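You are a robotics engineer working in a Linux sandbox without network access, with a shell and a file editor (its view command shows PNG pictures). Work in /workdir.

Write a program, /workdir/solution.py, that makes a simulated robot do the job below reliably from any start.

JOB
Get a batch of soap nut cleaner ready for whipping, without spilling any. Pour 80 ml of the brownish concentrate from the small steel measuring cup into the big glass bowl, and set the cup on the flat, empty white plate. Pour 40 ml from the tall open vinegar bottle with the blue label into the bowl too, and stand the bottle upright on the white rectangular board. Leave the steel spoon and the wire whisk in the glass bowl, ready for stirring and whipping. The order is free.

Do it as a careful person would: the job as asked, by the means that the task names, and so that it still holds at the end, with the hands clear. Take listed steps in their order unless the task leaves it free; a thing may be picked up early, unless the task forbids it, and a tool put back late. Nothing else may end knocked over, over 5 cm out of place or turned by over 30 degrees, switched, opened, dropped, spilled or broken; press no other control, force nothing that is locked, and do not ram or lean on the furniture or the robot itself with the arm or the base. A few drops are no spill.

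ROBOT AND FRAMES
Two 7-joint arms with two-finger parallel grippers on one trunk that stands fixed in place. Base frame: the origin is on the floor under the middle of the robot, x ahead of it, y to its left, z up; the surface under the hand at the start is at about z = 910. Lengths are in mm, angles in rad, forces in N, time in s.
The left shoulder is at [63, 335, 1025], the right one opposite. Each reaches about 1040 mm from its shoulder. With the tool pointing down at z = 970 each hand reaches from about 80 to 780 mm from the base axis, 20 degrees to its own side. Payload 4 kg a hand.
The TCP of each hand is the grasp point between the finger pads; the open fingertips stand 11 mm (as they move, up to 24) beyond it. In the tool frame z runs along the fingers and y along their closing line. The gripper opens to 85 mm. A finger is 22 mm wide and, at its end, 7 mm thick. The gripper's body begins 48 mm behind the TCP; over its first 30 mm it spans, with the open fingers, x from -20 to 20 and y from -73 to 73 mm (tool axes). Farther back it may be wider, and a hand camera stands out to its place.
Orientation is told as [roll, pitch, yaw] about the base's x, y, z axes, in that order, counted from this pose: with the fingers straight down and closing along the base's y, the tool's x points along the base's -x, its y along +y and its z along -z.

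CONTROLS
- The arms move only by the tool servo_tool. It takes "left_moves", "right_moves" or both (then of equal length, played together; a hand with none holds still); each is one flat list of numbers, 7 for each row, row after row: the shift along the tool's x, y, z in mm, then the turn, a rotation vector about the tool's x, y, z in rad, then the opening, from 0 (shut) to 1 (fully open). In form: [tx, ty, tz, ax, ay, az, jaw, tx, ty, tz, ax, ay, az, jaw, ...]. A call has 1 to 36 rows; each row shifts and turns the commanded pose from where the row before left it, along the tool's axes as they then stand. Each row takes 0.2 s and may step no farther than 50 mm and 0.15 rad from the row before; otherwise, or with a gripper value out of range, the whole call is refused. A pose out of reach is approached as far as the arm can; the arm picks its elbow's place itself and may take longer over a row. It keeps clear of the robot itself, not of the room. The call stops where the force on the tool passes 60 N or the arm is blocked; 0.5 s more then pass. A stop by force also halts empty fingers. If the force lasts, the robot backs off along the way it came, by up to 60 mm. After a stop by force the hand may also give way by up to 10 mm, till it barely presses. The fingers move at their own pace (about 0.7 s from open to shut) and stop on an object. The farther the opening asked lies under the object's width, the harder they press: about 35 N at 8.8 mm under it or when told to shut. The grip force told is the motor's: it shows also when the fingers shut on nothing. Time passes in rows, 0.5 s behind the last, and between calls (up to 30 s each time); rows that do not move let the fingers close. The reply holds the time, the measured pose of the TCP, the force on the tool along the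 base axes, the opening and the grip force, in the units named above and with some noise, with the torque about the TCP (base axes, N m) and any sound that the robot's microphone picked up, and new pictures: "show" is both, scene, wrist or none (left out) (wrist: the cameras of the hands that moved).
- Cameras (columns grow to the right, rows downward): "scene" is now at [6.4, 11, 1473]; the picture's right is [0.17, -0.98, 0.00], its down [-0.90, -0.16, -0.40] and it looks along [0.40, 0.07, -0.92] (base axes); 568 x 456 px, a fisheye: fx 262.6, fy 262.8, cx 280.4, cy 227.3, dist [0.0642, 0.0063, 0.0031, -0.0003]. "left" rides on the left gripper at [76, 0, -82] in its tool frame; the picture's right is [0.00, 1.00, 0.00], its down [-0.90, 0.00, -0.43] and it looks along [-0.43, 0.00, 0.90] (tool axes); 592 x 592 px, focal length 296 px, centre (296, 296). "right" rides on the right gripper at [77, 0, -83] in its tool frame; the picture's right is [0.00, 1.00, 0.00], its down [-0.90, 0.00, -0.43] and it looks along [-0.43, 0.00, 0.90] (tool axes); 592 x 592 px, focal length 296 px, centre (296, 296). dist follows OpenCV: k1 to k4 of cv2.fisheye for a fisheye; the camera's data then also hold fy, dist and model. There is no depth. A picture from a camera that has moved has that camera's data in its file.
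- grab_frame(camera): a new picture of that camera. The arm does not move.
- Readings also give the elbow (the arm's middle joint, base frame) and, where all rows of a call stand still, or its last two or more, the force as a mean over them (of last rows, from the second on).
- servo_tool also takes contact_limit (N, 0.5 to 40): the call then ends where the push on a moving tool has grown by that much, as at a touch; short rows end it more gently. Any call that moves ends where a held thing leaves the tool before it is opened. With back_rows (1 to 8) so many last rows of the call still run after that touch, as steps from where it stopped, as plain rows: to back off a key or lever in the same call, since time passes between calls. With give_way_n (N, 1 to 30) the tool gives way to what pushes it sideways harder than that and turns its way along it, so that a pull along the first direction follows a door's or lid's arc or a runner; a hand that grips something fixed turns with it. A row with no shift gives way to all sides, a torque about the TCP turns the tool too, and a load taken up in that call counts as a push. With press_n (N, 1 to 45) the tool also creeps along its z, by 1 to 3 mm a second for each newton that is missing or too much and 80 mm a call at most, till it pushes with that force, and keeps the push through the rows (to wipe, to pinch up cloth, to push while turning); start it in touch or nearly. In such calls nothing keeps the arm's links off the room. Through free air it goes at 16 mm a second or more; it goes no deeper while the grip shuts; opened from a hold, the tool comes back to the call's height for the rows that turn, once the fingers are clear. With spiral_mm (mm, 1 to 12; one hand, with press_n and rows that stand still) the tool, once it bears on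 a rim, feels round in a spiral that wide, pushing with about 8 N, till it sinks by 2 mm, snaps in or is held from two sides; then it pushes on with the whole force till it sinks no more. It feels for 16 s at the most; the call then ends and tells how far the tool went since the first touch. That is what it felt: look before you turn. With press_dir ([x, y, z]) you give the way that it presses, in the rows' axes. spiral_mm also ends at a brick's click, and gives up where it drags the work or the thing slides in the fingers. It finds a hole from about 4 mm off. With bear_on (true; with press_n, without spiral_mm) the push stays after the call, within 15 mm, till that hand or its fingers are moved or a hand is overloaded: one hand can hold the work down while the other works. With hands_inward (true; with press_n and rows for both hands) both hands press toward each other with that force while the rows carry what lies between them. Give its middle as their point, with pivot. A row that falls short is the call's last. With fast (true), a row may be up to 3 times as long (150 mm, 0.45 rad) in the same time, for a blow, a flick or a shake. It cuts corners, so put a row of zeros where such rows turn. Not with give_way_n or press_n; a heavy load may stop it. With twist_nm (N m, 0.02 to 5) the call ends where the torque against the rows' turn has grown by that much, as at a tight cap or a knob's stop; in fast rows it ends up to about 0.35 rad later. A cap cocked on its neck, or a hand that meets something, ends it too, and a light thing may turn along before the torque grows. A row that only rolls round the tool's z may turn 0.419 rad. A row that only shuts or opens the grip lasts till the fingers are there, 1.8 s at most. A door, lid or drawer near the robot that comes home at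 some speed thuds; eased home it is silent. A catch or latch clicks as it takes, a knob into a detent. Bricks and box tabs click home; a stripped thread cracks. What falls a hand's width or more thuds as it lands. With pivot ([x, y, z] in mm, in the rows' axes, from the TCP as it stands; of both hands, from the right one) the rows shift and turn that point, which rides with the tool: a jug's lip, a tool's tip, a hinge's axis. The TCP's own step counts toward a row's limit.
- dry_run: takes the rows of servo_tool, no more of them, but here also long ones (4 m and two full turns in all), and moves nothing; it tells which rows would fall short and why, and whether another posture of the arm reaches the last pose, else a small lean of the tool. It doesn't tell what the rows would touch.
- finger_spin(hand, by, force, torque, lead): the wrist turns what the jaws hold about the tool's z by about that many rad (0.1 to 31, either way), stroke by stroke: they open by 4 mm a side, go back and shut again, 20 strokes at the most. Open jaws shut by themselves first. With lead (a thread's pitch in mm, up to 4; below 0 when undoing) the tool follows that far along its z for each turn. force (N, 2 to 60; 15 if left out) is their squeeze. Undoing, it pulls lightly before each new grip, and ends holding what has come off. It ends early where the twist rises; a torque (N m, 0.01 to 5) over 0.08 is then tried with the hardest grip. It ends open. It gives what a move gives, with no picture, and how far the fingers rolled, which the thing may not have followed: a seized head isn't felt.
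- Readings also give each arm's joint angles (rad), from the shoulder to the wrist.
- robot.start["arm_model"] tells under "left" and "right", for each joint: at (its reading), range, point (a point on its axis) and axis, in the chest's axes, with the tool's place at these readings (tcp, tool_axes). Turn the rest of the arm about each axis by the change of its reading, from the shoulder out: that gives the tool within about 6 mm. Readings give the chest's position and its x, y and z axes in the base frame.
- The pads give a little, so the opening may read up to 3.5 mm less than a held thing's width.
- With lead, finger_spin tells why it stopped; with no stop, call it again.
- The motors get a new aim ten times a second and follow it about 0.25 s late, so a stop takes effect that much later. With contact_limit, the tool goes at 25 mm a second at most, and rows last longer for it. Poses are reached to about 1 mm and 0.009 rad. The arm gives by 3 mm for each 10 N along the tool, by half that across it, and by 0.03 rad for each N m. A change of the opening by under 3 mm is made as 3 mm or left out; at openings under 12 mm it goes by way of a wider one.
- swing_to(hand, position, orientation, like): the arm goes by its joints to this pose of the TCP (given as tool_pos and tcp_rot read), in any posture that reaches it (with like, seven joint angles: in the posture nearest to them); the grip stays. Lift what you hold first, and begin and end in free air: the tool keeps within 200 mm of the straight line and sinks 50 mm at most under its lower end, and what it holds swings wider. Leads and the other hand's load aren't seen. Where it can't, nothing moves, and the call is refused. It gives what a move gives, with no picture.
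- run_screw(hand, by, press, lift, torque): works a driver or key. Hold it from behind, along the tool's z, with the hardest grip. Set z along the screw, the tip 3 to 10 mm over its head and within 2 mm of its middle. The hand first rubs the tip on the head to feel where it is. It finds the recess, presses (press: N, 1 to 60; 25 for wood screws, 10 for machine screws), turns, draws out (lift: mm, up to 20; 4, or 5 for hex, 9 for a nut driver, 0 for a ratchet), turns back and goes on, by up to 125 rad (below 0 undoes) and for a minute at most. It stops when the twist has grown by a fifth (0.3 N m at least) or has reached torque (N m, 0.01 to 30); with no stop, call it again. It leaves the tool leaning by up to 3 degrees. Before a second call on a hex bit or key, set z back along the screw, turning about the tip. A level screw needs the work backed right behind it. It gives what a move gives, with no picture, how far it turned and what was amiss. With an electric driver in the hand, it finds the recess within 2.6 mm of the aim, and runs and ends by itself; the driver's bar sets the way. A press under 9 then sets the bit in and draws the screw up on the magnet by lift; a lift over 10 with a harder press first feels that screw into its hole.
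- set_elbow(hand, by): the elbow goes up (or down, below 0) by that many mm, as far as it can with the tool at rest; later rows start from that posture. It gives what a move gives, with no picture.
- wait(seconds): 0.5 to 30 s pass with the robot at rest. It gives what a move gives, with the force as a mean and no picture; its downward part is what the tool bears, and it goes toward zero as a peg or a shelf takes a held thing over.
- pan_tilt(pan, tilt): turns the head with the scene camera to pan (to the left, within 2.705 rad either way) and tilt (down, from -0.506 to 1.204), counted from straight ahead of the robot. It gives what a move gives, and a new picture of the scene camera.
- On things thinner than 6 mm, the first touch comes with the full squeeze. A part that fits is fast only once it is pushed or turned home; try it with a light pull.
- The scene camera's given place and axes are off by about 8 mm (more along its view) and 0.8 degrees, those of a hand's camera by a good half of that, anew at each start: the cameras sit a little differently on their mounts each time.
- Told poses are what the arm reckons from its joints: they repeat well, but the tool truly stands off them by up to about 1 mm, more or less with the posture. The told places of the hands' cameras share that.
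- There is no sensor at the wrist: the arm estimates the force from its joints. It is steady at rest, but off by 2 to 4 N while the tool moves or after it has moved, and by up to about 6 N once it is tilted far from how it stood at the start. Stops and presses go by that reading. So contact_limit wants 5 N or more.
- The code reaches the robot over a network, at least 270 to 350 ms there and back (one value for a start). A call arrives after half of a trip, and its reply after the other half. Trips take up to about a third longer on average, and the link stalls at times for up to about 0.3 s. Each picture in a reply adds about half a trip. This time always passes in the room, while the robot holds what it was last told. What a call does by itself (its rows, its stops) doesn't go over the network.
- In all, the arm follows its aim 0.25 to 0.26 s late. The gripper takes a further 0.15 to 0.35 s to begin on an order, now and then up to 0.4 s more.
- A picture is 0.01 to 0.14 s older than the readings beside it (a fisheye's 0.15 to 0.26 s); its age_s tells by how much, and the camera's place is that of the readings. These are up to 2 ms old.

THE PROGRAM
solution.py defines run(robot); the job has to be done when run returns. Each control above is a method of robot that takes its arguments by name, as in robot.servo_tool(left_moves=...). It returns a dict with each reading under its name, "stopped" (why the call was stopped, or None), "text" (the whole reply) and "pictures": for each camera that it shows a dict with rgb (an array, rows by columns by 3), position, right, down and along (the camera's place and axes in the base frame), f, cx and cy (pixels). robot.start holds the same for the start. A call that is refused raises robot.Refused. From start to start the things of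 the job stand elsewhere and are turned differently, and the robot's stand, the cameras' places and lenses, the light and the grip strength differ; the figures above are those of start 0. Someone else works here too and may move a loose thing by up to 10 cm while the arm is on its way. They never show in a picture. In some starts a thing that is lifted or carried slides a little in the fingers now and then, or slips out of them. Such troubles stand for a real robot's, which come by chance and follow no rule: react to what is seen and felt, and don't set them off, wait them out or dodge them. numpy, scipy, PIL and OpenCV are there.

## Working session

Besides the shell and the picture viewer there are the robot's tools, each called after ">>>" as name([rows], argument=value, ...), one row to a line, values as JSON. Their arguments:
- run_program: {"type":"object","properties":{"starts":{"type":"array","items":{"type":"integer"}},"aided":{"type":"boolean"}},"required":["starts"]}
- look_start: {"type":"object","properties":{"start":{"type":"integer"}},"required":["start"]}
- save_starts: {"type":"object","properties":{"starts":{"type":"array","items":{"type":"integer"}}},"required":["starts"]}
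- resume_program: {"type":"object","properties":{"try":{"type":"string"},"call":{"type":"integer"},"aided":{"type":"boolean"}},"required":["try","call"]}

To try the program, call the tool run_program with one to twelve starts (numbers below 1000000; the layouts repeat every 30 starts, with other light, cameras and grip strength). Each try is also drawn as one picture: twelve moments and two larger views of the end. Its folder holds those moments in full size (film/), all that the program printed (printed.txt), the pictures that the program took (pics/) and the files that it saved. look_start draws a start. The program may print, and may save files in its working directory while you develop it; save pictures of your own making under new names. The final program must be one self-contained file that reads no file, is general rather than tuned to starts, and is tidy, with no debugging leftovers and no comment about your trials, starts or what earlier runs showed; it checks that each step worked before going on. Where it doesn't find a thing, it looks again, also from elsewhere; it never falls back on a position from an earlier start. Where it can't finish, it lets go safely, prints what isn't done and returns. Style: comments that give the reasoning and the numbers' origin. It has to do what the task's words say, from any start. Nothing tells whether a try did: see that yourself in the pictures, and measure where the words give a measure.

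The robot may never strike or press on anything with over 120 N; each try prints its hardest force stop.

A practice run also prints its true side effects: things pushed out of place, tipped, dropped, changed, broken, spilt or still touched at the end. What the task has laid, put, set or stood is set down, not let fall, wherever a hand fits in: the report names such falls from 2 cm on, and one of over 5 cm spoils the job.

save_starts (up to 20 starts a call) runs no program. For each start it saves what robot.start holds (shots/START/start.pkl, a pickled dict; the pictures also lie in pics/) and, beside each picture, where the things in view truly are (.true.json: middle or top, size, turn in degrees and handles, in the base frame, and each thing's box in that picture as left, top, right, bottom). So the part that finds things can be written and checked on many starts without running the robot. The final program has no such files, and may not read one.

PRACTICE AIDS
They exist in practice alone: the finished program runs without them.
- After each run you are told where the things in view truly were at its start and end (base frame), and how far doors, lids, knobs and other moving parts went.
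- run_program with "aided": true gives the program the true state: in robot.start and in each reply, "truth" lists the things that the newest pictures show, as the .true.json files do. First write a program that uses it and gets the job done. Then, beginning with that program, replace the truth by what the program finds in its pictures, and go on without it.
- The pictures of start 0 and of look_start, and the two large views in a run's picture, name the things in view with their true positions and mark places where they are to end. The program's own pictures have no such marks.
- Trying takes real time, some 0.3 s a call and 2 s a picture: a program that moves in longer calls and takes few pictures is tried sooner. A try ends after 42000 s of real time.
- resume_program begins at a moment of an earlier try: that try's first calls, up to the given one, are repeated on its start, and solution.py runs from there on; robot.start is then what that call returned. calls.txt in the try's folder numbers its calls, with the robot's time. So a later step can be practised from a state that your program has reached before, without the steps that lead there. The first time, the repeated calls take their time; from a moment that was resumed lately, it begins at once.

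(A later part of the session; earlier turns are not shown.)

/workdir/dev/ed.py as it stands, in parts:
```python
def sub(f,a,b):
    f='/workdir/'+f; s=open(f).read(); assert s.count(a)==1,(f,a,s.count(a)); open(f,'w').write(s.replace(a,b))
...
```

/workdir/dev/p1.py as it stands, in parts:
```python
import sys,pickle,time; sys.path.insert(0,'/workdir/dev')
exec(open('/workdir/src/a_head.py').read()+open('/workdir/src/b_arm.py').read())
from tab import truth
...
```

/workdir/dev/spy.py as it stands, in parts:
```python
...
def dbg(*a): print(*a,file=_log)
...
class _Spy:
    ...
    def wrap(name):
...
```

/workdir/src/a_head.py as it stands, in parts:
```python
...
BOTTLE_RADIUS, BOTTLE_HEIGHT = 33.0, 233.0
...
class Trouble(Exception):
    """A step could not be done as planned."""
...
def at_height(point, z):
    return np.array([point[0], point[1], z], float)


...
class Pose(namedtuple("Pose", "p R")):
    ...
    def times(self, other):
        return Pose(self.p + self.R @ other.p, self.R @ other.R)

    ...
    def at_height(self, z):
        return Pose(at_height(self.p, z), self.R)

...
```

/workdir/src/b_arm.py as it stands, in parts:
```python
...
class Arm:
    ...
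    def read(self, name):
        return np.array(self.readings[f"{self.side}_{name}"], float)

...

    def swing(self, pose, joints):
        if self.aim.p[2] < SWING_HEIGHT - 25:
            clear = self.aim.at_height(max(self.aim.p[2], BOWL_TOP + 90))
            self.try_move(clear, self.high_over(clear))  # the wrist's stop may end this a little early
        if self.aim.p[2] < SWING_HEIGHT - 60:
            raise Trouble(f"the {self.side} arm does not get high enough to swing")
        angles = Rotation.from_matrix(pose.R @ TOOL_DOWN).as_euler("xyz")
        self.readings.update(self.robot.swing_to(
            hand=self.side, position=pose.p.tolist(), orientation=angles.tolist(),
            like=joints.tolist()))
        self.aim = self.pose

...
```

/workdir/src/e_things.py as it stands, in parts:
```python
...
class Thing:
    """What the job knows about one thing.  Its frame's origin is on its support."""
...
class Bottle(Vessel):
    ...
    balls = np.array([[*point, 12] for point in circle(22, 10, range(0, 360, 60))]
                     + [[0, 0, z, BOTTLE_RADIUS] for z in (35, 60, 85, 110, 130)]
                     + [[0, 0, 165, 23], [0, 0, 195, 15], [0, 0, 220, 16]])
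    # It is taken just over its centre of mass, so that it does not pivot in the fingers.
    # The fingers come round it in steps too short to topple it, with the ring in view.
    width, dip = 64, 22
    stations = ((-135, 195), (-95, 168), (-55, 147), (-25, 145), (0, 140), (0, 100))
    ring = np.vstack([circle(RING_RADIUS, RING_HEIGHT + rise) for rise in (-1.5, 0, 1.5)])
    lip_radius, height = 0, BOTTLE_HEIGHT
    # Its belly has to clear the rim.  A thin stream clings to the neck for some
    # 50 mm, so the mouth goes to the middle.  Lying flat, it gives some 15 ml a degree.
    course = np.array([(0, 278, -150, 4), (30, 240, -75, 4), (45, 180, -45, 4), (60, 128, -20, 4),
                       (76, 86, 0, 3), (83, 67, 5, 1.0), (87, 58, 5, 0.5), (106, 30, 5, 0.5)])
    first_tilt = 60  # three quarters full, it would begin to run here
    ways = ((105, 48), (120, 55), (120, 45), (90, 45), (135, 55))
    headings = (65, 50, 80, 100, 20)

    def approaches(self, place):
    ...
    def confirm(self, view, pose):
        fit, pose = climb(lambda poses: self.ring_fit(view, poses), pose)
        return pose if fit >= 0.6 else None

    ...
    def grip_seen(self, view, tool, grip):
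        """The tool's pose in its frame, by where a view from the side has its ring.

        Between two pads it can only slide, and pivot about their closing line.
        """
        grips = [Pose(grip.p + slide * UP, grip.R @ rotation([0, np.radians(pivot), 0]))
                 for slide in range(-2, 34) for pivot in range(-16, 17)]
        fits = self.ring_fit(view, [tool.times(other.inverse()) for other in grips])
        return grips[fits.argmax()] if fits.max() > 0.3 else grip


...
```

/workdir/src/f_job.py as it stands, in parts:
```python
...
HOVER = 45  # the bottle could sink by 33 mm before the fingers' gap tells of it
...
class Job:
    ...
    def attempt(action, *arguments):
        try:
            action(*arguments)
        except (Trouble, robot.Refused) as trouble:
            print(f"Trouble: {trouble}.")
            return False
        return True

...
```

```bash
cd /workdir && cat src/f_job.py
```

```text
# ---------------------------------------------------------------- the job

# High poses to look from.  The first two of each hand cover its half of the
# counter and differ enough in turn and height to calibrate its camera.
LOOKOUTS = {
    "left": [camera_pose([340, 440, 1335], 15, 76), camera_pose([450, 300, 1350], -60, 62),
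             camera_pose([370, 450, 1350], -65, 62), camera_pose([400, 150, 1350], -80, 62),
             camera_pose([520, 100, 1350], -10, 62)],
    "right": [camera_pose([340, -440, 1335], -15, 76), camera_pose([430, -150, 1350], 60, 62),
              camera_pose([300, -120, 1350], 80, 35), camera_pose([420, -300, 1350], 0, 62),
              camera_pose([330, 30, 1350], 70, 40)],
}
HOVER = 45  # the bottle could sink by 33 mm before the fingers' gap tells of it
CARRY_HEIGHT = BOWL_TOP + HOVER
OVER_BOTTLE = COUNTER + BOTTLE_HEIGHT + 25
# The left camera's heights over the bowl's rim: to gauge, and to stay out of the way.
CLOSE, CLEAR = 172, 300


class Job:
    def __init__(self, robot):
        self.robot, self.readings = robot, dict(robot.start)
        self.arms = {side: Arm(robot, side, self.readings) for side in LOOKOUTS}
        self.left, self.right = self.arms["left"], self.arms["right"]
        self.bowl = None  # the middle of the liquid's surface
        self.wall = None
        self.scale = None  # what the liquid's measured width has to be multiplied by
        self.places = {}  # where each thing was last seen at rest
        self.grip = None  # the tool's pose in the frame of the thing that it holds
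        self.trail = []  # the tool's poses since it lifted that thing
        self.poured = {CUP: 0.0, BOTTLE: 0.0}

    # ---- looking

    def go_to_lookout(self, arm, index):
        pose = LOOKOUTS[arm.side][index]
        if arm.aim.gap_to(pose)[0] > 10:
            arm.swing(pose, arm.model.posture(pose, 30))

    def survey(self):
        """Calibrates both cameras and notes what they show."""
        views = []
        for arm in self.arms.values():
            views.append(View(self.robot.start["pictures"][arm.side], arm.camera.mount))
            arm.camera.learn_from(views[-1])
        for arm, index in ((self.right, 0), (self.left, 1), (self.left, 0), (self.right, 1)):
            self.go_to_lookout(arm, index)
            views.append(arm.camera.look())
            arm.camera.learn_from(views[-1])
        self.wall = find_wall(views[2])
        for thing in (BOTTLE, CUP, PLATE, BOARD, SPOON, WHISK):
            self.places[thing] = thing.find_anywhere(views)
        surfaces = [surface for surface in map(find_surface, views) if surface]
        if not surfaces:
            surfaces = [self.search("left", "bowl", lambda seen: find_surface(seen[-1]))]
        self.bowl = min(surfaces, key=lambda surface: surface.roughness).middle

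    def search(self, side, name, find):
        """Looks from one lookout after the other until find makes something of the views."""
        for arm in self.arms.values():
            self.go_to_lookout(arm, 0)
        views = []
        for index in range(len(LOOKOUTS[side])):
            self.go_to_lookout(self.arms[side], index)
            views.append(self.arms[side].camera.look())
            found = find(views[-2:])
            if found:
                return found
        raise Trouble(f"the {name} is nowhere to be seen")

    def place_of(self, thing):
        if not self.places.get(thing):
            self.places[thing] = self.search(thing.side, thing.name, thing.find_anywhere)
        return self.places[thing]

    def watch(self, point):
        """Brings the left camera to where it sees a vessel hang over this point."""
        line = azimuth_of(point - self.left.model.pivots[1])
        poses = [camera_pose(at_height(point, 1340) - distance * heading(line + turn), line + turn, dip)
                 for distance, dip in ((300, 25), (420, 20), (540, 15)) for turn in (-20, -10, -35, 0)]
        self.reach(self.left, [(None, [Leg([pose], self.obstacles())]) for pose in poses])

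    def watch_bowl(self, height):
        """Brings the left camera this high over the rim, on the side away from the right hand."""
        for _ in range(3):
            pose = camera_pose(at_height(self.bowl, BOWL_TOP + height) - 130 * heading(-70), -70, 47)
            if self.left.aim.gap_to(pose)[0] > 5:
                self.reach(self.left, [(None, [Leg([pose], self.obstacles())])])
            before, self.bowl = self.bowl, self.surface().middle
            if apart(before, self.bowl) < 10:
                break

    def surface(self):
        for _ in range(3):
            surface = find_surface(self.left.camera.look(), self.scale or 1.0)
            if surface:
                return surface
            self.left.wait(0.5)
        raise Trouble("the liquid in the bowl can't be seen")

    def volume(self):
        surface = self.surface()
        if apart(surface.middle, self.bowl) > 15:
            self.bowl = surface.middle
            raise Trouble("the bowl was moved")
        return surface.volume

    def calm_volume(self):
        """The volume in the bowl, once two readings agree and so the waves have died."""
        volumes = [self.volume()]
        for _ in range(6):
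            self.left.wait(1.0)
            volumes.append(self.volume())
            if abs(volumes[-1] - volumes[-2]) < 0.7:
                break
        return np.mean(volumes[-2:])

    # ---- planning

    def obstacles(self, *but):
        """Upright cylinders: the wall, the head's mast, the liquid, the rim and standing vessels."""
        cylinders = [[0, self.wall + 20 - 1e6, 1e6, 1e6], [0, 0, 80, 1600],
                     [*self.bowl[:2], 100, self.bowl[2] + 10]]
        cylinders += [[*(self.bowl + point)[:2], 9, BOWL_TOP] for point in circle(BOWL_RADIUS - 8, 0)]
        for vessel in (CUP, BOTTLE):
            if vessel not in but and self.places.get(vessel) and not self.holds(vessel):
                cylinders += [[x, y, radius, z + radius]
                              for x, y, z, radius in placed(vessel.balls, self.places[vessel])]
        return cylinders

    def choose(self, arm, options, may_swing=False):
        """The first safe one of the (label, legs) options, else the safest that will do.

        Gives it with the swing (pose, joints) that has to come first, or None.
        """
        other = self.left if arm is self.right else self.right
        other_arm = other.model.balls(other.joints, other.gap)
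        best_rate, best = 0.1, None
        for label, legs in options:
            first = legs[0].way[0]
            high, (shift, spin) = arm.high_over(first), arm.aim.gap_to(first)
            swings = [None] if not may_swing or (shift < 300 and spin < 0.8) else []
            if may_swing:
                swings += [(high, arm.model.posture(high, *elbow))
                           for elbow in ((40, False), (60, False), (20, False), (40, True))]
            for swing in swings:
                rate = arm.model.rate(swing[1] if swing else arm.joints, legs, other_arm, best_rate)
                if rate > best_rate:
                    best_rate, best = rate, (label, legs, swing)
                if rate >= 0.65:
                    return best
        if not best:
            raise Trouble(f"the {arm.side} arm has no safe way")
        return best

    def reach(self, arm, options):
        """Takes the empty hand to the first pose of the chosen option and gives its label."""
        label, legs, swing = self.choose(arm, options, may_swing=True)
        if swing:
            arm.swing(*swing)
        arm.move(legs[0].way[0])
        return label

    def carrying(self, thing, grip, poses):
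        """The leg that takes a held thing through these poses."""
        return Leg([pose.times(grip) for pose in poses], self.obstacles(thing), thing.width,
                   placed(thing.balls, grip.inverse()))

    def ways_to_lift(self, thing, start, grip):
        yield None, [self.carrying(thing, grip, [start.at_height(CARRY_HEIGHT)])]

    def ways_to_pour(self, vessel, start, grip):
        for height, (toward, aside) in itertools.product((CARRY_HEIGHT, OVER_BOTTLE), vessel.ways):
            way = toward, aside + azimuth_of(grip.R[:, 2])
            poses = [vessel.pouring(self.bowl, *way, tilt) for tilt in vessel.course[:, 0]]
            there = [start.at_height(height), poses[0].at_height(height), poses[0]]
            yield way, [self.carrying(vessel, grip, there), self.carrying(vessel, grip, poses[1:])]

    def ways_to_stand(self, vessel, start, spots):
        skew = azimuth_of(self.grip.R[:, 2])
        heights = sorted({round(max(start.p[2], spots[0][2] + HOVER)), CARRY_HEIGHT, OVER_BOTTLE})
        for spot, height, azimuth in itertools.product(spots, heights, vessel.headings):
            goal = upright(spot, azimuth - skew)
            there = [start.at_height(height), goal.at_height(height), goal.shifted(HOVER * UP)]
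            away = [goal.times(pose) for pose in vessel.approach(skew)[::-1]]
            yield goal, [self.carrying(vessel, self.grip, there), self.carrying(vessel, self.grip, [goal]),
                         Leg(away, self.obstacles(vessel))]

    def ways_to_lean(self, utensil, start, grip):
        # It is turned in front of the bowl and to its left, where its head hits nothing.
        spot = at_height(self.bowl, CARRY_HEIGHT) + [-190, 190, 0]
        lying = azimuth_of(start.R[:, 0])
        for (outward, roll), long_way in itertools.product(utensil.leanings, (0, 360)):
            turn = wrapped(outward + 180 - lying)
            turn -= long_way * np.sign(turn)
            over = utensil.leaning(self.bowl, outward, roll, utensil.slope / 2).shifted(70 * UP)
            there = [start.at_height(CARRY_HEIGHT)]
            there += [upright(spot, lying + share * turn) for share in np.linspace(0, 1, 4)] + [over]
            goal = utensil.leaning(self.bowl, outward, roll, utensil.slope)
            # The last leg ends on the rim, so only the standing vessels count there.
            yield goal, [self.carrying(utensil, grip, there),
                         Leg([goal.shifted(25 * UP).times(grip)], self.obstacles(), utensil.opening)]

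    def ways_to_take(self, thing, place, onward):
        """Approaches to the thing, each with the ways onward that it has to allow."""
        for approach in sorted(thing.approaches(place),
                               key=lambda option: -self.finger_room(thing, place.times(option[-1]))):
            way = [place.times(pose) for pose in approach]
            there = [Leg(way[:1], self.obstacles()), Leg(way[1:], self.obstacles(thing), thing.opening)]
            for _, legs in onward(thing, place, approach[-1]):
                yield approach, there + legs

    def finger_room(self, thing, tool):
        """How far flat neighbours are from the fingertips' middles, up to an ample 16 mm."""
        tips = tool.points([[0, side * (thing.opening / 2 + 4), 20] for side in (-1, 1)])
        return min([16] + [cdist(tips, self.places[other].points(other.shape.points)).min().round()
                           for other in (BOARD, SPOON, WHISK)
                           if other is not thing and self.places.get(other)])

    # ---- taking and leaving

    def holds(self, thing):
        arm = self.arms[thing.side]
        return arm.gripping and arm.opening == thing.squeeze and abs(arm.gap - thing.width) < 5

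    def held_pose(self, thing):
        if not self.holds(thing):
            raise Trouble(f"the {thing.name} slipped out of the fingers")
        return self.arms[thing.side].aim.times(self.grip.inverse())

    def take(self, thing, onward):
        """Grips the thing and lifts it, starting over if it is moved, missed or lost."""
        arm = self.arms[thing.side]
        for _ in range(7):
            place = self.place_of(thing)
            approach = self.reach(arm, self.ways_to_take(thing, place, onward))
            seen = self.places[thing] = thing.find([arm.camera.look()], place, NUDGE)
            if not seen or np.any(np.array(seen.gap_to(place)) > [12, 0.1]):
                continue
            passed = []
            if self.close_in(thing, approach, passed) and self.lift(thing):
                return
            arm.move(*[pose.at_height(max(pose.p[2], arm.aim.p[2])) for pose in passed[::-1]], step=15)
            arm.set_gap(85)
        raise Trouble(f"the {thing.name} could not be picked up")

    def close_in(self, thing, approach, passed):
        """Brings the fingers round the thing, as long as it is seen to stay where it was."""
        arm, grip = self.arms[thing.side], approach[-1]
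        if thing.opening < 85:
            arm.set_gap(thing.opening)
        for pose in approach[1:]:
            place = self.places[thing]
            passed.append(arm.aim)
            if arm.try_move(place.times(pose), step=10, contact_limit=10):
                return False
            if thing is BOTTLE and pose is grip:
                break  # its ring is out of the picture by now
            seen = thing.confirm(arm.camera.look(), place)
            if not seen or abs(seen.times(grip).inverse().times(place.times(grip)).p[1]) > 7:
                return False
            if thing is CUP and pose is not grip:
                self.places[thing] = seen  # the cup leaves the fingers only 3 mm a side
        return True

    def lift(self, thing):
        """Grips and lifts, at first only a little.  What sits badly is put down again."""
        arm, place = self.arms[thing.side], self.places[thing]
        arm.set_gap(thing.squeeze, gripping=True)
        self.grip = place.inverse().times(arm.aim)
        self.trail = [arm.aim.shifted(HOVER * UP), place.at_height(CARRY_HEIGHT).times(self.grip)]
        before = arm.camera.look()

        def rises_to(pose, step):
            return (not arm.try_move(pose, step=step) and self.holds(thing)
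                    and not thing.has_sunk(before, arm.camera.look()))

        if self.holds(thing) and rises_to(self.trail[0], 5) and rises_to(self.trail[1], 12):
            return True
        if arm.is_loaded():
            self.lower(arm, place.times(self.grip))
        self.release(thing)
        return False

    def carry(self, thing, leg):
        """Goes gently, so that nothing slops over."""
        arm = self.arms[thing.side]
        self.trail += steps_along(arm.aim, leg.way, 20, 0.08)
        arm.move(*leg.way, step=20, turn=0.08)
        self.held_pose(thing)

    def hover(self, vessel, spots):
        """Carries the vessel to just over one of the spots; gives the pose it will have there."""
        goal, legs, _ = self.choose(self.right, self.ways_to_stand(vessel, self.held_pose(vessel), spots))
        self.carry(vessel, legs[0])
        self.watch(goal.p)
        return goal

    @staticmethod
    def lower(arm, pose):
        """Goes down to the pose, or until the load bears on something.

        The force reading is rough, so a touch far above the pose has to be felt twice.
        """
        for _ in range(4):
            height = arm.aim.p[2]
            if not arm.try_move(pose, step=2, contact_limit=6):
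                return
            arm.move(arm.aim.shifted(2 * UP))  # pressed down, it would spring from opening fingers
            if arm.aim.p[2] < pose.p[2] + 10 or arm.aim.p[2] > height - 2:
                return

    def release(self, thing):
        arm = self.arms[thing.side]
        if arm.gap + 10 < thing.opening:
            arm.set_gap(arm.gap + 5)  # a thing that leans rights itself between the fingers
        arm.set_gap(thing.opening)

    def leave(self, vessel, goal):
        """Lets go, backs off and looks whether the vessel stands where it should."""
        self.release(vessel)
        self.right.move(*map(goal.times, vessel.approach(azimuth_of(self.grip.R[:, 2]))[-2::-1]), step=15)
        # On white, the 30 % of an outline's fit that come from the granite are missing.
        self.places[vessel] = vessel.find([self.right.camera.look()], goal, NUDGE, demand=0.7)
        if not self.places[vessel] or apart(self.places[vessel].p, goal.p) > 25:
            raise Trouble(f"the {vessel.name} does not stand where it was put")

    def put_back(self, thing):
        """After trouble, takes a thing that is still held back the way it came."""
        arm = self.arms[thing.side]
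        home, self.places[thing] = self.places.get(thing), None
        if arm.is_loaded():
            passed = np.argmin([np.dot(arm.aim.gap_to(pose), [1, 100]) for pose in self.trail])
            if arm is self.right:
                self.go_to_lookout(self.left, 0)
            arm.try_move(*self.trail[passed::-1], step=21, turn=0.09)
            self.lower(arm, arm.aim.at_height(home.times(self.grip).p[2]))
        if arm.opening < 85:
            self.release(thing)
            arm.try_move(arm.aim.shifted(50 * UP - 60 * arm.aim.R[:, 2]), step=20)
            arm.set_gap(85)

    # ---- pouring

    def enough(self, vessel):
        return self.poured[vessel] > vessel.amount - 1.5

    def pour_from(self, vessel):
        """Takes the vessel and pours what is still missing; it stays in the hand."""
        self.place_of(BOTTLE)  # no hand may go low before this tall thing is known
        self.watch_bowl(CLEAR)
        self.take(vessel, self.ways_to_lift if self.enough(vessel) else self.ways_to_pour)
        if vessel is CUP:  # it is carried close by the bottle, which may have been moved
            bottle = self.places[BOTTLE]
            self.places[BOTTLE] = BOTTLE.find([self.right.camera.look()], bottle, NUDGE, 1.3) or bottle
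        if not self.enough(vessel):
            self.pour(vessel)
        self.watch_bowl(CLEAR)

    def pour(self, vessel):
        """Pours until the bowl has gained the vessel's amount; a short pour is topped up."""
        self.watch_bowl(CLOSE)
        # 1 mm of error in the camera's height reads as 8 ml, and the bowl does not flare
        # evenly.  So the gauge is tared on the water before anything is added.
        self.scale = self.scale or np.clip(self.surface().tare_scale, 0.98, 1.02)
        way, legs, _ = self.choose(self.right, self.ways_to_pour(vessel, self.held_pose(vessel), self.grip))
        self.carry(vessel, legs[0])
        self.volume()  # makes sure that the bowl is still there
        tilt = 0.0

        def tip(goal, pace=0.06):
            nonlocal tilt
            tilts = np.linspace(tilt, goal, int(abs(goal - tilt) / 6) + 2)[1:]
            tilt = goal
            poses = [vessel.pouring(self.bowl, *way, angle).times(self.grip) for angle in tilts]
            self.right.move(*poses, step=25, turn=pace)

        try:
            tip(vessel.first_tilt)
            before = self.calm_volume() - self.poured[vessel]
            for _ in range(4):
                running = self.dose(vessel, tip, tilt, before)
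                tip(running - 10)
                self.right.wait(3)  # for the last drops, too
                self.poured[vessel] = self.calm_volume() - before
                if self.enough(vessel):
                    break
                tip(running - 1, pace=0.012)  # any faster, a wave would slop out
        finally:
            if self.holds(vessel):
                tip(0, pace=0.09)
        print(f"Poured {self.poured[vessel]:.0f} ml from the {vessel.name}.")

    def dose(self, vessel, tip, tilt, before):
        """Steers the tilt for a stream that thins toward the end; gives the last tilt."""
        times, gains = [], []
        for _ in range(100):
            times.append(self.readings["t"])
            gains.append(self.volume() - before)
            # Waves put single readings off by 3 ml, so a line goes through the last four.
            flow, gain = 0.0, gains[-1]
            if len(times) > 1:
                flow, gain = np.polyfit(np.array(times[-4:]) - times[-1], gains[-4:], 1)
            self.poured[vessel], missing = gain, vessel.amount - gain
            if missing < 0.3 + flow:  # the stream takes a second to stop
                break
            if tilt >= vessel.course[-1, 0] and len(times) > 3 and flow < 0.1:
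                break
            wanted = np.clip(missing / 12, 0.5, 4)
            step = vessel.course_at(tilt)[2] * min(1, 0.2 + missing / 40)
            tilt = min(tilt + step * np.clip(1.5 * (1 - flow / wanted), -0.5, 1), vessel.course[-1, 0])
            tip(tilt)
        return tilt

    # ---- the steps

    def do_cup(self, cup):
        plate = self.place_of(PLATE)
        self.pour_from(cup)
        self.right.raise_elbow()

        def still_under(goal):
            nonlocal plate
            plate = self.places[PLATE] = PLATE.find_covered(self.left.camera.look(), plate)
            if not plate:
                raise Trouble("the plate is not where it was")
            return apart(plate.p, goal.p) < 10

        for _ in range(4):
            goal = self.hover(cup, [plate.p + PLATE.floor * UP])
            if still_under(goal):
                self.lower(self.right, goal.times(self.grip))
                if still_under(goal):
                    return self.leave(cup, goal)
        raise Trouble("the plate does not stay in its place")

    def do_bottle(self, bottle):
        board = self.place_of(BOARD)
        self.pour_from(bottle)
        board = self.places[BOARD] = BOARD.find_covered(self.left.camera.look(), board)
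        if not board:
            raise Trouble("the board is not where it was")
        # The bowl leaves only the corners free.  The one nearest the right arm comes first.
        corners = board.points([[*(signs * (BOARD_HALF - BOTTLE_RADIUS - 9)), BOARD_TOP - COUNTER]
                                for signs in itertools.product((1, -1), repeat=2)])
        goal = self.hover(bottle, sorted(corners, key=lambda spot: apart(spot, self.right.model.pivots[1])))
        self.grip = bottle.grip_seen(self.left.camera.look(), self.right.aim, self.grip)
        self.right.move(goal.shifted(25 * UP).times(self.grip), step=10, turn=0.05)
        self.lower(self.right, goal.times(self.grip))
        self.leave(bottle, goal)

    def do_utensil(self, utensil):
        def steel_in_bowl():
            self.watch_bowl(CLEAR)
            return hidden_area(self.left.camera.look(), self.bowl)

        self.go_to_lookout(self.right, 0)
        before = steel_in_bowl()
        self.take(utensil, self.ways_to_lean)
        goal, legs, _ = self.choose(self.left, self.ways_to_lean(utensil, self.held_pose(utensil), self.grip))
        self.carry(utensil, legs[0])
        self.left.try_move(*legs[1].way, goal.shifted(2 * UP).times(self.grip), step=5, contact_limit=7)
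        if self.held_pose(utensil).p[2] > goal.p[2] + 15:
            raise Trouble(f"the {utensil.name} met something above the bowl")
        self.left.set_gap(40)
        self.left.move(self.left.aim.shifted(70 * UP), step=20)
        self.left.set_gap(85)
        self.places[utensil] = None
        if steel_in_bowl() < before + 120:  # the spoon's stem alone hides some 500
            raise Trouble(f"the {utensil.name} did not stay in the bowl")


def run(robot):
    job = Job(robot)
    undone = {CUP: job.do_cup, BOTTLE: job.do_bottle, SPOON: job.do_utensil, WHISK: job.do_utensil}

    def attempt(action, *arguments):
        try:
            action(*arguments)
        except (Trouble, robot.Refused) as trouble:
            print(f"Trouble: {trouble}.")
            return False
        return True

    if attempt(job.survey) or attempt(job.survey):
        # A step that fails is tried again after its fellow, which may have been in its way.
        for thing in 3 * [CUP, BOTTLE] + 3 * [SPOON, WHISK]:
            if thing in undone:
                if attempt(undone[thing], thing):
                    del undone[thing]
                else:
                    attempt(job.put_back, thing)
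    for arm in job.arms.values():
        attempt(job.go_to_lookout, arm, 0)
    for thing in undone:
        print(f"Not done: the {thing.name} is not in its place.")
    for vessel in (CUP, BOTTLE):
        if not job.enough(vessel):
            print(f"Not done: only {job.poured[vessel]:.0f} of {vessel.amount} ml "
                  f"came from the {vessel.name}.")
```

```bash
cd /workdir && cat dev/spy.py dev/fake.py dev/allfake.sh dev/brief.py dev/lg.sh dev/ed.py; nproc
```

```text
import time as _time, sys as _sys
_log=open('log.txt','w',buffering=1)
def dbg(*a): print(*a,file=_log)
_N={'cup':'measuring cup','bottle':'vinegar bottle','plate':'side plate','board':'white board','spoon':'spoon','whisk':'whisk'}
class _Spy:
    def __init__(s,robot):
        s._r=robot; s.start=robot.start; s.Refused=robot.Refused; s.T={}; s.n=0; s.t=0; s.t0=_time.time(); s.np=3; s._see(robot.start,'start')
    def _see(s,rep,name):
        s.t=rep.get('t',s.t)
        for t in rep.get('truth') or []:
            if t['name'] not in('measuring cup','glass bowl','side plate','vinegar bottle','white board','spoon','whisk','lid'): continue
            o=s.T.get(t['name']); s.T[t['name']]=t
            if o is None or np.abs(np.r_[np.array(o['centre'])-t['centre'],o['yaw']-t['yaw'],o['tilt']-t['tilt']]).max()>0:
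                dbg('  TRUE',s.n,t['name'],t['centre'],t['yaw'],t['tilt'],t.get('foot_top_z'))
    def __getattr__(s,name):
        f=getattr(s._r,name)
        def call(**kw):
            fr=_sys._getframe(1); st=[]
            while fr:
                if isinstance(fr.f_locals.get('self'),Job): st.append(fr.f_code.co_name)
                fr=fr.f_back
            try: rep=f(**kw)
            except s.Refused as e: dbg('REFUSED',name,st,e); raise
            s.n+=1
            h=kw.get('hand') or ('left' if 'left_moves' in kw else 'right')
            if 'camera' in kw: info=f"{kw['camera']} PIC {s.np}"; s.np+=1
            else: info=f"{h} {rep[h+'_tool_pos']} q{np.round(rep[h+'_joint angles'],1).tolist()} F{rep[h+'_contact_force']} gap {rep[h+'_finger_gap']} {'STOP '+rep['stopped'] if rep['stopped'] else ''} {[l for l in rep['text'].splitlines() if 'sound' in l or 'hear' in l] or ''}".replace(', ',' ')
            dbg(f"CALL {s.n} t={rep.get('t',s.t)} real={_time.time()-s.t0:.0f} {'<'.join(st[:2])} {name} {info}")
            s._see(rep,name); return rep
        return call
_run=run
def run(robot):
    global climb,find_surface,print,hidden_area,find_wall
    np.set_printoptions(suppress=True,precision=2,linewidth=200)
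    S=_Spy(robot); fits=[]; _climb=climb; _fs=find_surface
    def climb(*a): r=_climb(*a); fits.append(r); return r
    def wrap(name):
        f=getattr(Thing,name)
        def g(t,*a,**k):
            fits.clear(); r=f(t,*a,**k); fit,P=max(fits,key=lambda r:r[0]); T=S.T.get(_N[t.name]); e=''
            other=max([0]+[x[0] for x in fits if x[1].gap_to(P)[0]>25 or (x[1].gap_to(P)[1]>.3 and t not in(PLATE,BOARD))])
            if T:
                az=T['yaw']+{'cup':180,'board':90}.get(t.name,0); d=upright(at_height(T['centre'],910)+(43.5*heading(az) if t is CUP else 0),az).inverse().times(P); e='err %.1f %.1f %.1f'%(*d.p[:2],0 if t in(PLATE,BOTTLE) else azimuth_of(d.R[:,0]))
            dbg('  SEE',name,t.name,'ok' if r else 'NONE','fit %.2f other %.2f'%(fit,other),P.p.round(1),'%.1f'%azimuth_of(P.R[:,0]),e,'pic',S.np-1); return r
        setattr(Thing,name,g)
    wrap('find'); wrap('confirm')
    def find_surface(v,*a):
        r=_fs(v,*a); dbg('  VOL',S.t,r and '%.1f r%.2f %s'%(r.volume,r.roughness,r.middle.round(1)),'tilt',np.round(_sys._getframe(3).f_locals.get('tilt',-1),1)); return r
    _ha,_fw,_gs,_cs,_bs=hidden_area,find_wall,Bottle.grip_seen,Cup.has_sunk,Bottle.has_sunk
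    def hidden_area(*a): r=_ha(*a); dbg('  HIDDEN',round(r),'pic',S.np-1); return r
    def find_wall(*a): r=_fw(*a); dbg('  WALL',r); return r
    def gs(v,t,g): r=_gs(BOTTLE,v,t,g); d=g.inverse().times(r); dbg('  GRIPSEEN',r is not g,'slide',(r.p-g.p).round(1),'pivot',np.degrees(rotvec_of(d.R)).round(1),'pic',S.np-1); return r
    def cs(a,b): r=_cs(a,b); i=np.s_[280:510,160:430]; dbg('  SUNK cup',r,'%.3f %.3f'%(a.tan[i].mean(),b.tan[i].mean())); return r
    def bs(a,b): r=_bs(a,b); i=np.s_[:200,230:360]; dbg('  SUNK bottle',r,'%.3f %.3f'%(a.blue[i].mean(),b.blue[i].mean())); return r
    Bottle.grip_seen,Cup.has_sunk,Bottle.has_sunk=staticmethod(gs),staticmethod(cs),staticmethod(bs)
    _learn=Camera.learn_from
    def learn(c,v): _learn(c,v); dbg('  MOUNT',c.side,c.mount.tolist(),[len(p[1]) for p in c.pairs])
    Camera.learn_from=learn
    _ti=Trouble.__init__
    def ti(s,*a): dbg('TROUBLE',*a); _ti(s,*a)
    Trouble.__init__=ti
    _run(S)
"""kinematic stand-in for the robot with true perception: checks plans on all layouts"""
exec(open('/workdir/dev/t1.py').read().split("if __name__")[0])
NAMES={CUP:'measuring cup',BOTTLE:'vinegar bottle',PLATE:'side plate',BOARD:'white board',SPOON:'spoon',WHISK:'whisk'}
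class Fake:
    class Refused(Exception): pass
    def __init__(s,n,jit=None):
        s.start=pickle.load(open(f'/workdir/shots/{n}/start.pkl','rb')); s.K={k:Kinematics(s.start,k) for k in('left','right')}
        s.q={k:s.K[k].home for k in s.K}; s.P={k:s.K[k].tool for k in s.K}; s.g={k:85 for k in s.K}; s.t=0
        s.W={t:frame(n,m) for t,m in NAMES.items()}; s.W[BOTTLE]=upright(s.W[BOTTLE].p,0); s.bowl=at_height(truth(n)['glass bowl']['centre'],950); s.near={}; s.held=None; s.vol=300; s.wall=s.bowl[1]-860
        if jit: jit(s)
    def rep(s,stopped=None):
        r={'t':s.t,'stopped':stopped}
        for k in s.K: r.update({k+'_tool_pos':s.P[k].p,k+'_tcp_rot':Rotation.from_matrix(s.P[k].R@TOOL_DOWN).as_euler('xyz'),k+'_joint angles':s.q[k],k+'_finger_gap':s.g[k],k+'_elbow':s.K[k].forward(s.q[k])[1][3],k+'_contact_force':[0,0,0]})
        return r
    def swing_to(s,hand,position,orientation,like):
        for q in np.linspace(s.q[hand],like,12): s.note(hand,q,'swing')
        if np.abs(s.q[hand]-like)[:6].max()>2.2: LOG.append('BIGSWING'+hand[0])
        s.q[hand]=np.array(like); s.P[hand]=Pose(np.array(position),Rotation.from_euler('xyz',orientation).as_matrix()@TOOL_DOWN); s.t+=3
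        if s.K[hand].margin(s.q[hand])<0.05: print('   swing margin',hand,position,s.q[hand])
        return s.rep()
    def set_elbow(s,hand,by):
        K=s.K[hand]; z=K.forward(s.q[hand])[1][3,2]+by
        s.q[hand]=min([K.posture(s.P[hand],w) for w in range(0,70,2)],key=lambda q:abs(K.forward(q)[1][3,2]-z)); return s.rep()
    def note(s,k,q,what):
        B=s.K[k].balls(q,85); o='left' if k=='right' else 'right'; O=s.K[o].balls(s.q[o],85)
        s.near['wall']=min(s.near.get('wall',(999,)),(round((B[:,1]-B[:,3]).min()-s.wall),what))
        s.near['arm']=min(s.near.get('arm',(999,)),(round((cdist(B[:,:3],O[:,:3])-B[:,3:]-O[:,3]).min()),what))
    def wait(s,seconds): s.t+=seconds; return s.rep()
    def servo_tool(s,**kw):
        k='left' if 'left_moves' in kw else 'right'; s.t+=.8
        for r in np.reshape(kw[k+'_moves'],(-1,7)):
            P=s.P[k].times(Pose(r[:3],rotation(r[3:6]))); q=s.K[k].solve(P,s.q[k]); s.t+=.2
            if q is None or s.K[k].margin(q)<-.01: print('   unreachable',k,P.p,q); return s.rep('blocked')
            s.P[k],s.q[k]=P,q; s.note(k,q,'row')
            shut=r[6]==0 or r[6]==64/85
            if shut and not s.held:
                t=min([t for t in(CUP,BOTTLE,SPOON,WHISK) if t.side==k],key=lambda t:min(s.W[t].times(a[-1]).gap_to(P)[0] for a in t.approaches(s.W[t]))); s.held=(k,t,P.inverse().times(s.W[t])); s.g[k]=t.width
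            elif not shut:
                s.g[k]=85*r[6]
                if s.held and s.held[0]==k: s.held=None
            if s.held and s.held[0]==k: s.W[s.held[1]]=P.times(s.held[2])
        return s.rep()
def patch():
    global find_surface,View,find_wall,hidden_area
    class V:
        def __init__(s,*a): pass
        def __getattr__(s,n): return lambda *a,**k:s
    View=V
    Camera.look=lambda s:V(); Camera.learn_from=lambda s,v:None
    Thing.find=lambda t,v,around,r,*a,**k:Pose(RB.W[t].p,around.R) if t is BOTTLE else RB.W[t]; Thing.confirm=lambda t,v,p,*a,**k:p
    find_surface=lambda v,k=1:Surface(RB.bowl,RB.vol,.05,1)
    def dose(j,v,tip,tilt,goal): tip(v.course[-1,0]-8); RB.vol=goal+v.amount; return v.course[-1,0]-8
    Job.dose=dose; find_wall=lambda v:RB.wall; hidden_area=lambda v,m:500*sum(apart(RB.W[t].p,m)<100 for t in(SPOON,WHISK))
    Cup.has_sunk=Bottle.has_sunk=lambda *a:False; Bottle.grip_seen=lambda s,v,t,g:g
    lv=Job.leave
    def leave(j,v,g): LOG.append('%s@%.0f'%(v.name[0],azimuth_of(j.right.aim.R[:,2]))); lv(j,v,g)
    Job.leave=leave
    ch=Job.choose
    def choose(j,arm,options,may_swing=False):
        n=[0]
        def cnt():
            for o in options: n[0]+=1; yield o
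        t=time.time(); r=ch(j,arm,cnt(),may_swing); o=j.left if arm is j.right else j.right
        rate=arm.model.rate(r[2][1] if r[2] else arm.joints,r[1],o.model.balls(o.joints,o.gap))
        f=sys._getframe(1); f=f.f_back if f.f_code.co_name=='reach' else f
        if rate<.6 or n[0]>1: LOG.append('%s%s:%.2f#%d(%.0fs)'%(f.f_code.co_name,''.join('-'+v.name for v in f.f_locals.values() if isinstance(v,Thing)),rate,n[0],time.time()-t))
        return r
    Job.choose=choose
if __name__=='__main__':
    patch(); _p=print
    print=lambda *a:None if str(a[0]).startswith('Poured') else _p(*a)
    for n in eval(sys.argv[1]):
        RB=Fake(n); LOG=[]; run(RB); print(n,'t=%.0f'%RB.t,*['%s%d%s'%(k,v[0],v[1][0]) for k,v in RB.near.items()],*LOG)
cd /workdir; export OMP_NUM_THREADS=1 OPENBLAS_NUM_THREADS=1
timeout 500 python dev/fake.py "range(15)" $1 > v/f1.txt 2>&1 & timeout 500 python dev/fake.py "range(15,30)" $1 > v/f2.txt 2>&1; wait; cat v/f1.txt v/f2.txt | grep -v "swing margin" | uniq -c | cut -c7-200|head -70; grep -h "swing margin" v/f?.txt | sed 's/\(\.[0-9]\)[0-9]*/\1/g' | sort | uniq -c
import sys,re,glob
for d in sys.argv[1:]:
  for f in sorted(glob.glob(f'/workdir/runs/{d}*/log.txt')):
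    o=[]
    for l in open(f):
        w=l.split()
        if not w: continue
        if w[0]=='SEE':
            e=re.search(r'err (\S+) (\S+) (\S+)',l); big=e and (max(abs(float(e.group(1))),abs(float(e.group(2))))>3.5)
            o.append('%s%s%s%s%s'%('' if w[1]=='find' else '~',w[2][:3],'!' if w[3]=='NONE' else '',w[5][1:],'(%s,%s)'%e.group(1,2) if big else ''))
        elif w[0]=='HIDDEN': o.append('H'+w[1])
        elif w[0]=='WALL': o.append('W'+w[1])
        elif w[0]=='SUNK': o.append('S%s%s/%s'%('!' if w[2]=='True' else '',w[3][1:4],w[4][1:4]))
        elif w[0]=='GRIPSEEN': o.append('G'+''.join(w[1:-2]).replace('slide','').replace('pivot',''))
        elif w[0] in('TROUBLE','REFUSED'): o.append('<<'+l.strip()+'>>')
        elif 'STOP' in l: o.append('STOP#%s:%s@%s'%(w[1],w[4].split('<')[0],w[9].strip(']')))
        elif w[0]=='CALL' and ("['" in l): o.append('SND#%s%s'%(w[1],l[l.index("['"):].strip()[:60]))
    print(f.split('/')[-2],*o)
# lg.sh run from to
awk -v a=$2 -v b=$3 '$1=="CALL"{n=$2} n>=a && n<=b' /workdir/runs/$1/log.txt | grep -v "grab_frame" | sed 's/real=[0-9]* //; s/servo_tool //; s/q\[[^]]*\]//; s/stopped in row//; s/CALL //' | cut -c1-${4:-150}
def sub(f,a,b):
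    f='/workdir/'+f; s=open(f).read(); assert s.count(a)==1,(f,a,s.count(a)); open(f,'w').write(s.replace(a,b))
def between(f,a,b,new):
    f='/workdir/'+f; s=open(f).read(); assert s.count(a)==1,(a,s.count(a)); i=s.index(a); j=s.index(b,i) if b else len(s); open(f,'w').write(s[:i]+new+s[j:])
2
```

```bash
cd /workdir && cat > /tmp/e.py <<'EOF'
exec(open('/workdir/dev/ed.py').read())
sub('src/e_things.py','return pose if fit >= 0.6 else None','return pose if fit >= self.least_ring_fit else None')
sub('src/e_things.py','if fits.max() > 0.3 else grip','if fits.max() >= self.least_ring_fit else grip')
sub('src/e_things.py','''    lip_radius, height = 0, BOTTLE_HEIGHT
''','''    least_ring_fit = 0.48  # the ring gives over 0.6, a scrap of it or of the label under 0.35
    lip_radius, height = 0, BOTTLE_HEIGHT
''')
sub('src/b_arm.py','''    def swing(self, pose, joints):
''','''    def swing(self, pose, joints):
        if self.gripping:
            raise Trouble(f"the {self.side} hand must be empty to swing")
''')
sub('src/f_job.py','''        arm = self.arms[thing.side]
        home, self.places[thing] = self.places.get(thing), None
''','''        arm, self.places[thing] = self.arms[thing.side], None
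''')
sub('src/f_job.py','arm.aim.at_height(home.times(self.grip).p[2])','arm.aim.at_height(self.trail[0].p[2] - HOVER)')
sub('src/f_job.py','''                else:
                    attempt(job.put_back, thing)
''','''                elif not attempt(job.put_back, thing):
                    attempt(job.put_back, thing)
''')
sub('dev/fake.py','Thing.confirm=lambda','Bottle.confirm=Thing.confirm=lambda')
sub('dev/spy.py','''    def wrap(name):
        f=getattr(Thing,name)''','''    def wrap(name,Thing=Thing):
        f=getattr(Thing,name)''')
sub('dev/spy.py',"wrap('find'); wrap('confirm')","wrap('find'); wrap('confirm'); wrap('confirm',Bottle)")
sub('dev/spy.py',"""dbg('  SUNK cup',r,'%.3f %.3f'%(a.tan[i].mean(),b.tan[i].mean()))""","""dbg('  SUNK cup',r,'%.3f %.3f'%(_liq(a),_liq(b)))""")
sub('dev/spy.py',"_run=run\n","""def _liq(view):
    hue = cv2.blur(view.logs[..., 0] - view.logs[..., 2], (5, 5))
    return np.mean(np.abs(hue[280:510, 160:430] - np.median(hue[360:440, 250:340])) < 0.2)
_run=run
""")
EOF
python /tmp/e.py && bash dev/allfake.sh
```

```text
1 0 t=248 wall61r arm36r BIGSWINGr c@50 b@65
1 1 t=250 wall38r arm36r BIGSWINGr hover-cup:1.00#2(0s) c@40 take-bottle:0.78#31(1s) hover-bottle:1.00#3(0s) b@80
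1 2 t=251 wall37r arm28r BIGSWINGr BIGSWINGl take-cup:0.99#2(0s) pour-cup:0.59#10(0s) hover-cup:1.00#4(0s) c@30 hover-bottle:1.00#2(0s) b@50
1 3 t=254 wall82r arm36r BIGSWINGr hover-cup:0.66#3(0s) c@60 hover-bottle:1.00#2(0s) b@50 do_utensil-whisk:0.68#5(0s) BIGSWINGl
1 4 t=251 wall39r arm36r BIGSWINGr c@50 b@65
1 5 t=245 wall62r arm36r BIGSWINGr BIGSWINGl hover-cup:0.77#5(0s) c@70 b@65
1 6 t=249 wall49r arm36r BIGSWINGr hover-cup:0.99#3(0s) c@60 b@65 take-spoon:1.00#5(1s) do_utensil-spoon:1.00#5(0s)
1 7 t=246 wall39r arm36r BIGSWINGr c@50 b@65
1 8 t=249 wall39r arm36r BIGSWINGr c@50 b@65 take-spoon:0.95#2(0s) do_utensil-spoon:0.95#2(0s)
1 9 t=254 wall65r arm36r BIGSWINGr hover-cup:1.00#4(0s) c@30 b@65 take-spoon:0.94#2(0s) do_utensil-spoon:1.00#2(0s)
1 10 t=248 wall50r arm28r BIGSWINGr BIGSWINGl take-cup:0.99#2(0s) pour-cup:0.59#10(0s) c@50 b@65 take-spoon:0.72#9(1s) do_utensil-spoon:0.72#3(0s)
1 11 t=255 wall36r arm36r BIGSWINGr c@50 hover-bottle:1.00#2(0s) b@50 take-spoon:1.00#5(1s) do_utensil-spoon:1.00#5(0s)
1 12 t=249 wall40r arm36r BIGSWINGr c@50 b@65 take-spoon:0.96#2(0s) do_utensil-spoon:0.96#2(0s)
1 13 t=248 wall38r arm36r BIGSWINGr hover-cup:0.99#4(0s) c@30 b@65 take-spoon:1.00#5(1s) do_utensil-spoon:1.00#5(0s)
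1 14 t=252 wall38r arm36r BIGSWINGr c@50 hover-bottle:1.00#3(0s) b@80 take-spoon:0.72#2(0s) do_utensil-spoon:1.00#2(0s)
1 15 t=254 wall54r arm36r BIGSWINGr hover-cup:1.00#3(0s) c@60 take-bottle:0.78#11(0s) b@65
1 16 t=244 wall44r arm36r BIGSWINGr BIGSWINGl c@50 take-bottle:0.78#11(0s) b@65
1 17 t=252 wall61r arm36r BIGSWINGr BIGSWINGl hover-cup:1.00#3(0s) c@60 b@65 take-spoon:0.69#2(0s) do_utensil-spoon:0.85#2(0s)
1 18 t=250 wall75s arm36r BIGSWINGr BIGSWINGl hover-cup:1.00#4(0s) c@30 take-bottle:0.78#11(0s) b@65
1 19 t=250 wall26r arm36r BIGSWINGr BIGSWINGl hover-cup:0.42#33(1s) c@60 take-bottle:0.76#31(1s) hover-bottle:1.00#3(0s) b@80
1 20 t=246 wall31r arm36r BIGSWINGr c@50 hover-bottle:1.00#3(0s) b@80
1 21 t=248 wall31r arm36r BIGSWINGr hover-cup:1.00#4(0s) c@30 b@65
1 22 t=247 wall53r arm36r BIGSWINGr c@50 b@65 take-spoon:0.88#5(0s) do_utensil-spoon:0.88#5(0s)
1 23 t=247 wall56r arm36r BIGSWINGr hover-cup:1.00#2(0s) c@40 b@65
1 24 t=250 wall63r arm36r BIGSWINGr BIGSWINGl hover-cup:0.99#4(0s) c@30 b@65 take-spoon:1.00#5(1s) do_utensil-spoon:1.00#5(0s)
1 25 t=248 wall77r arm36r BIGSWINGr c@50 take-bottle:0.78#11(0s) b@65
1 26 t=252 wall36r arm36r BIGSWINGr hover-cup:1.00#3(0s) c@60 hover-bottle:1.00#2(0s) b@50 take-spoon:0.93#2(0s) do_utensil-spoon:1.00#2(0s)
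1 27 t=255 wall68r arm36r BIGSWINGr BIGSWINGl hover-cup:1.00#2(0s) c@40 b@65 take-spoon:1.00#6(1s) do_utensil-spoon:1.00#6(0s)
1 28 t=253 wall31r arm28r BIGSWINGr BIGSWINGl take-cup:0.99#2(0s) pour-cup:0.59#10(0s) hover-cup:0.73#2(0s) c@40 hover-bottle:1.00#2(0s) b@50 take-spoon:0.66#2(0s) do_utensil-spoon:0.74#2(0s)
1 29 t=249 wall31r arm36r BIGSWINGr c@50 hover-bottle:1.00#3(0s) b@80 take-spoon:0.97#2(0s) do_utensil-spoon:1.00#2(0s)
```

```bash
cd /workdir && cat src/*.py dev/spy.py > solution.py && python -c "import solution"
```

```text
(no output)
```

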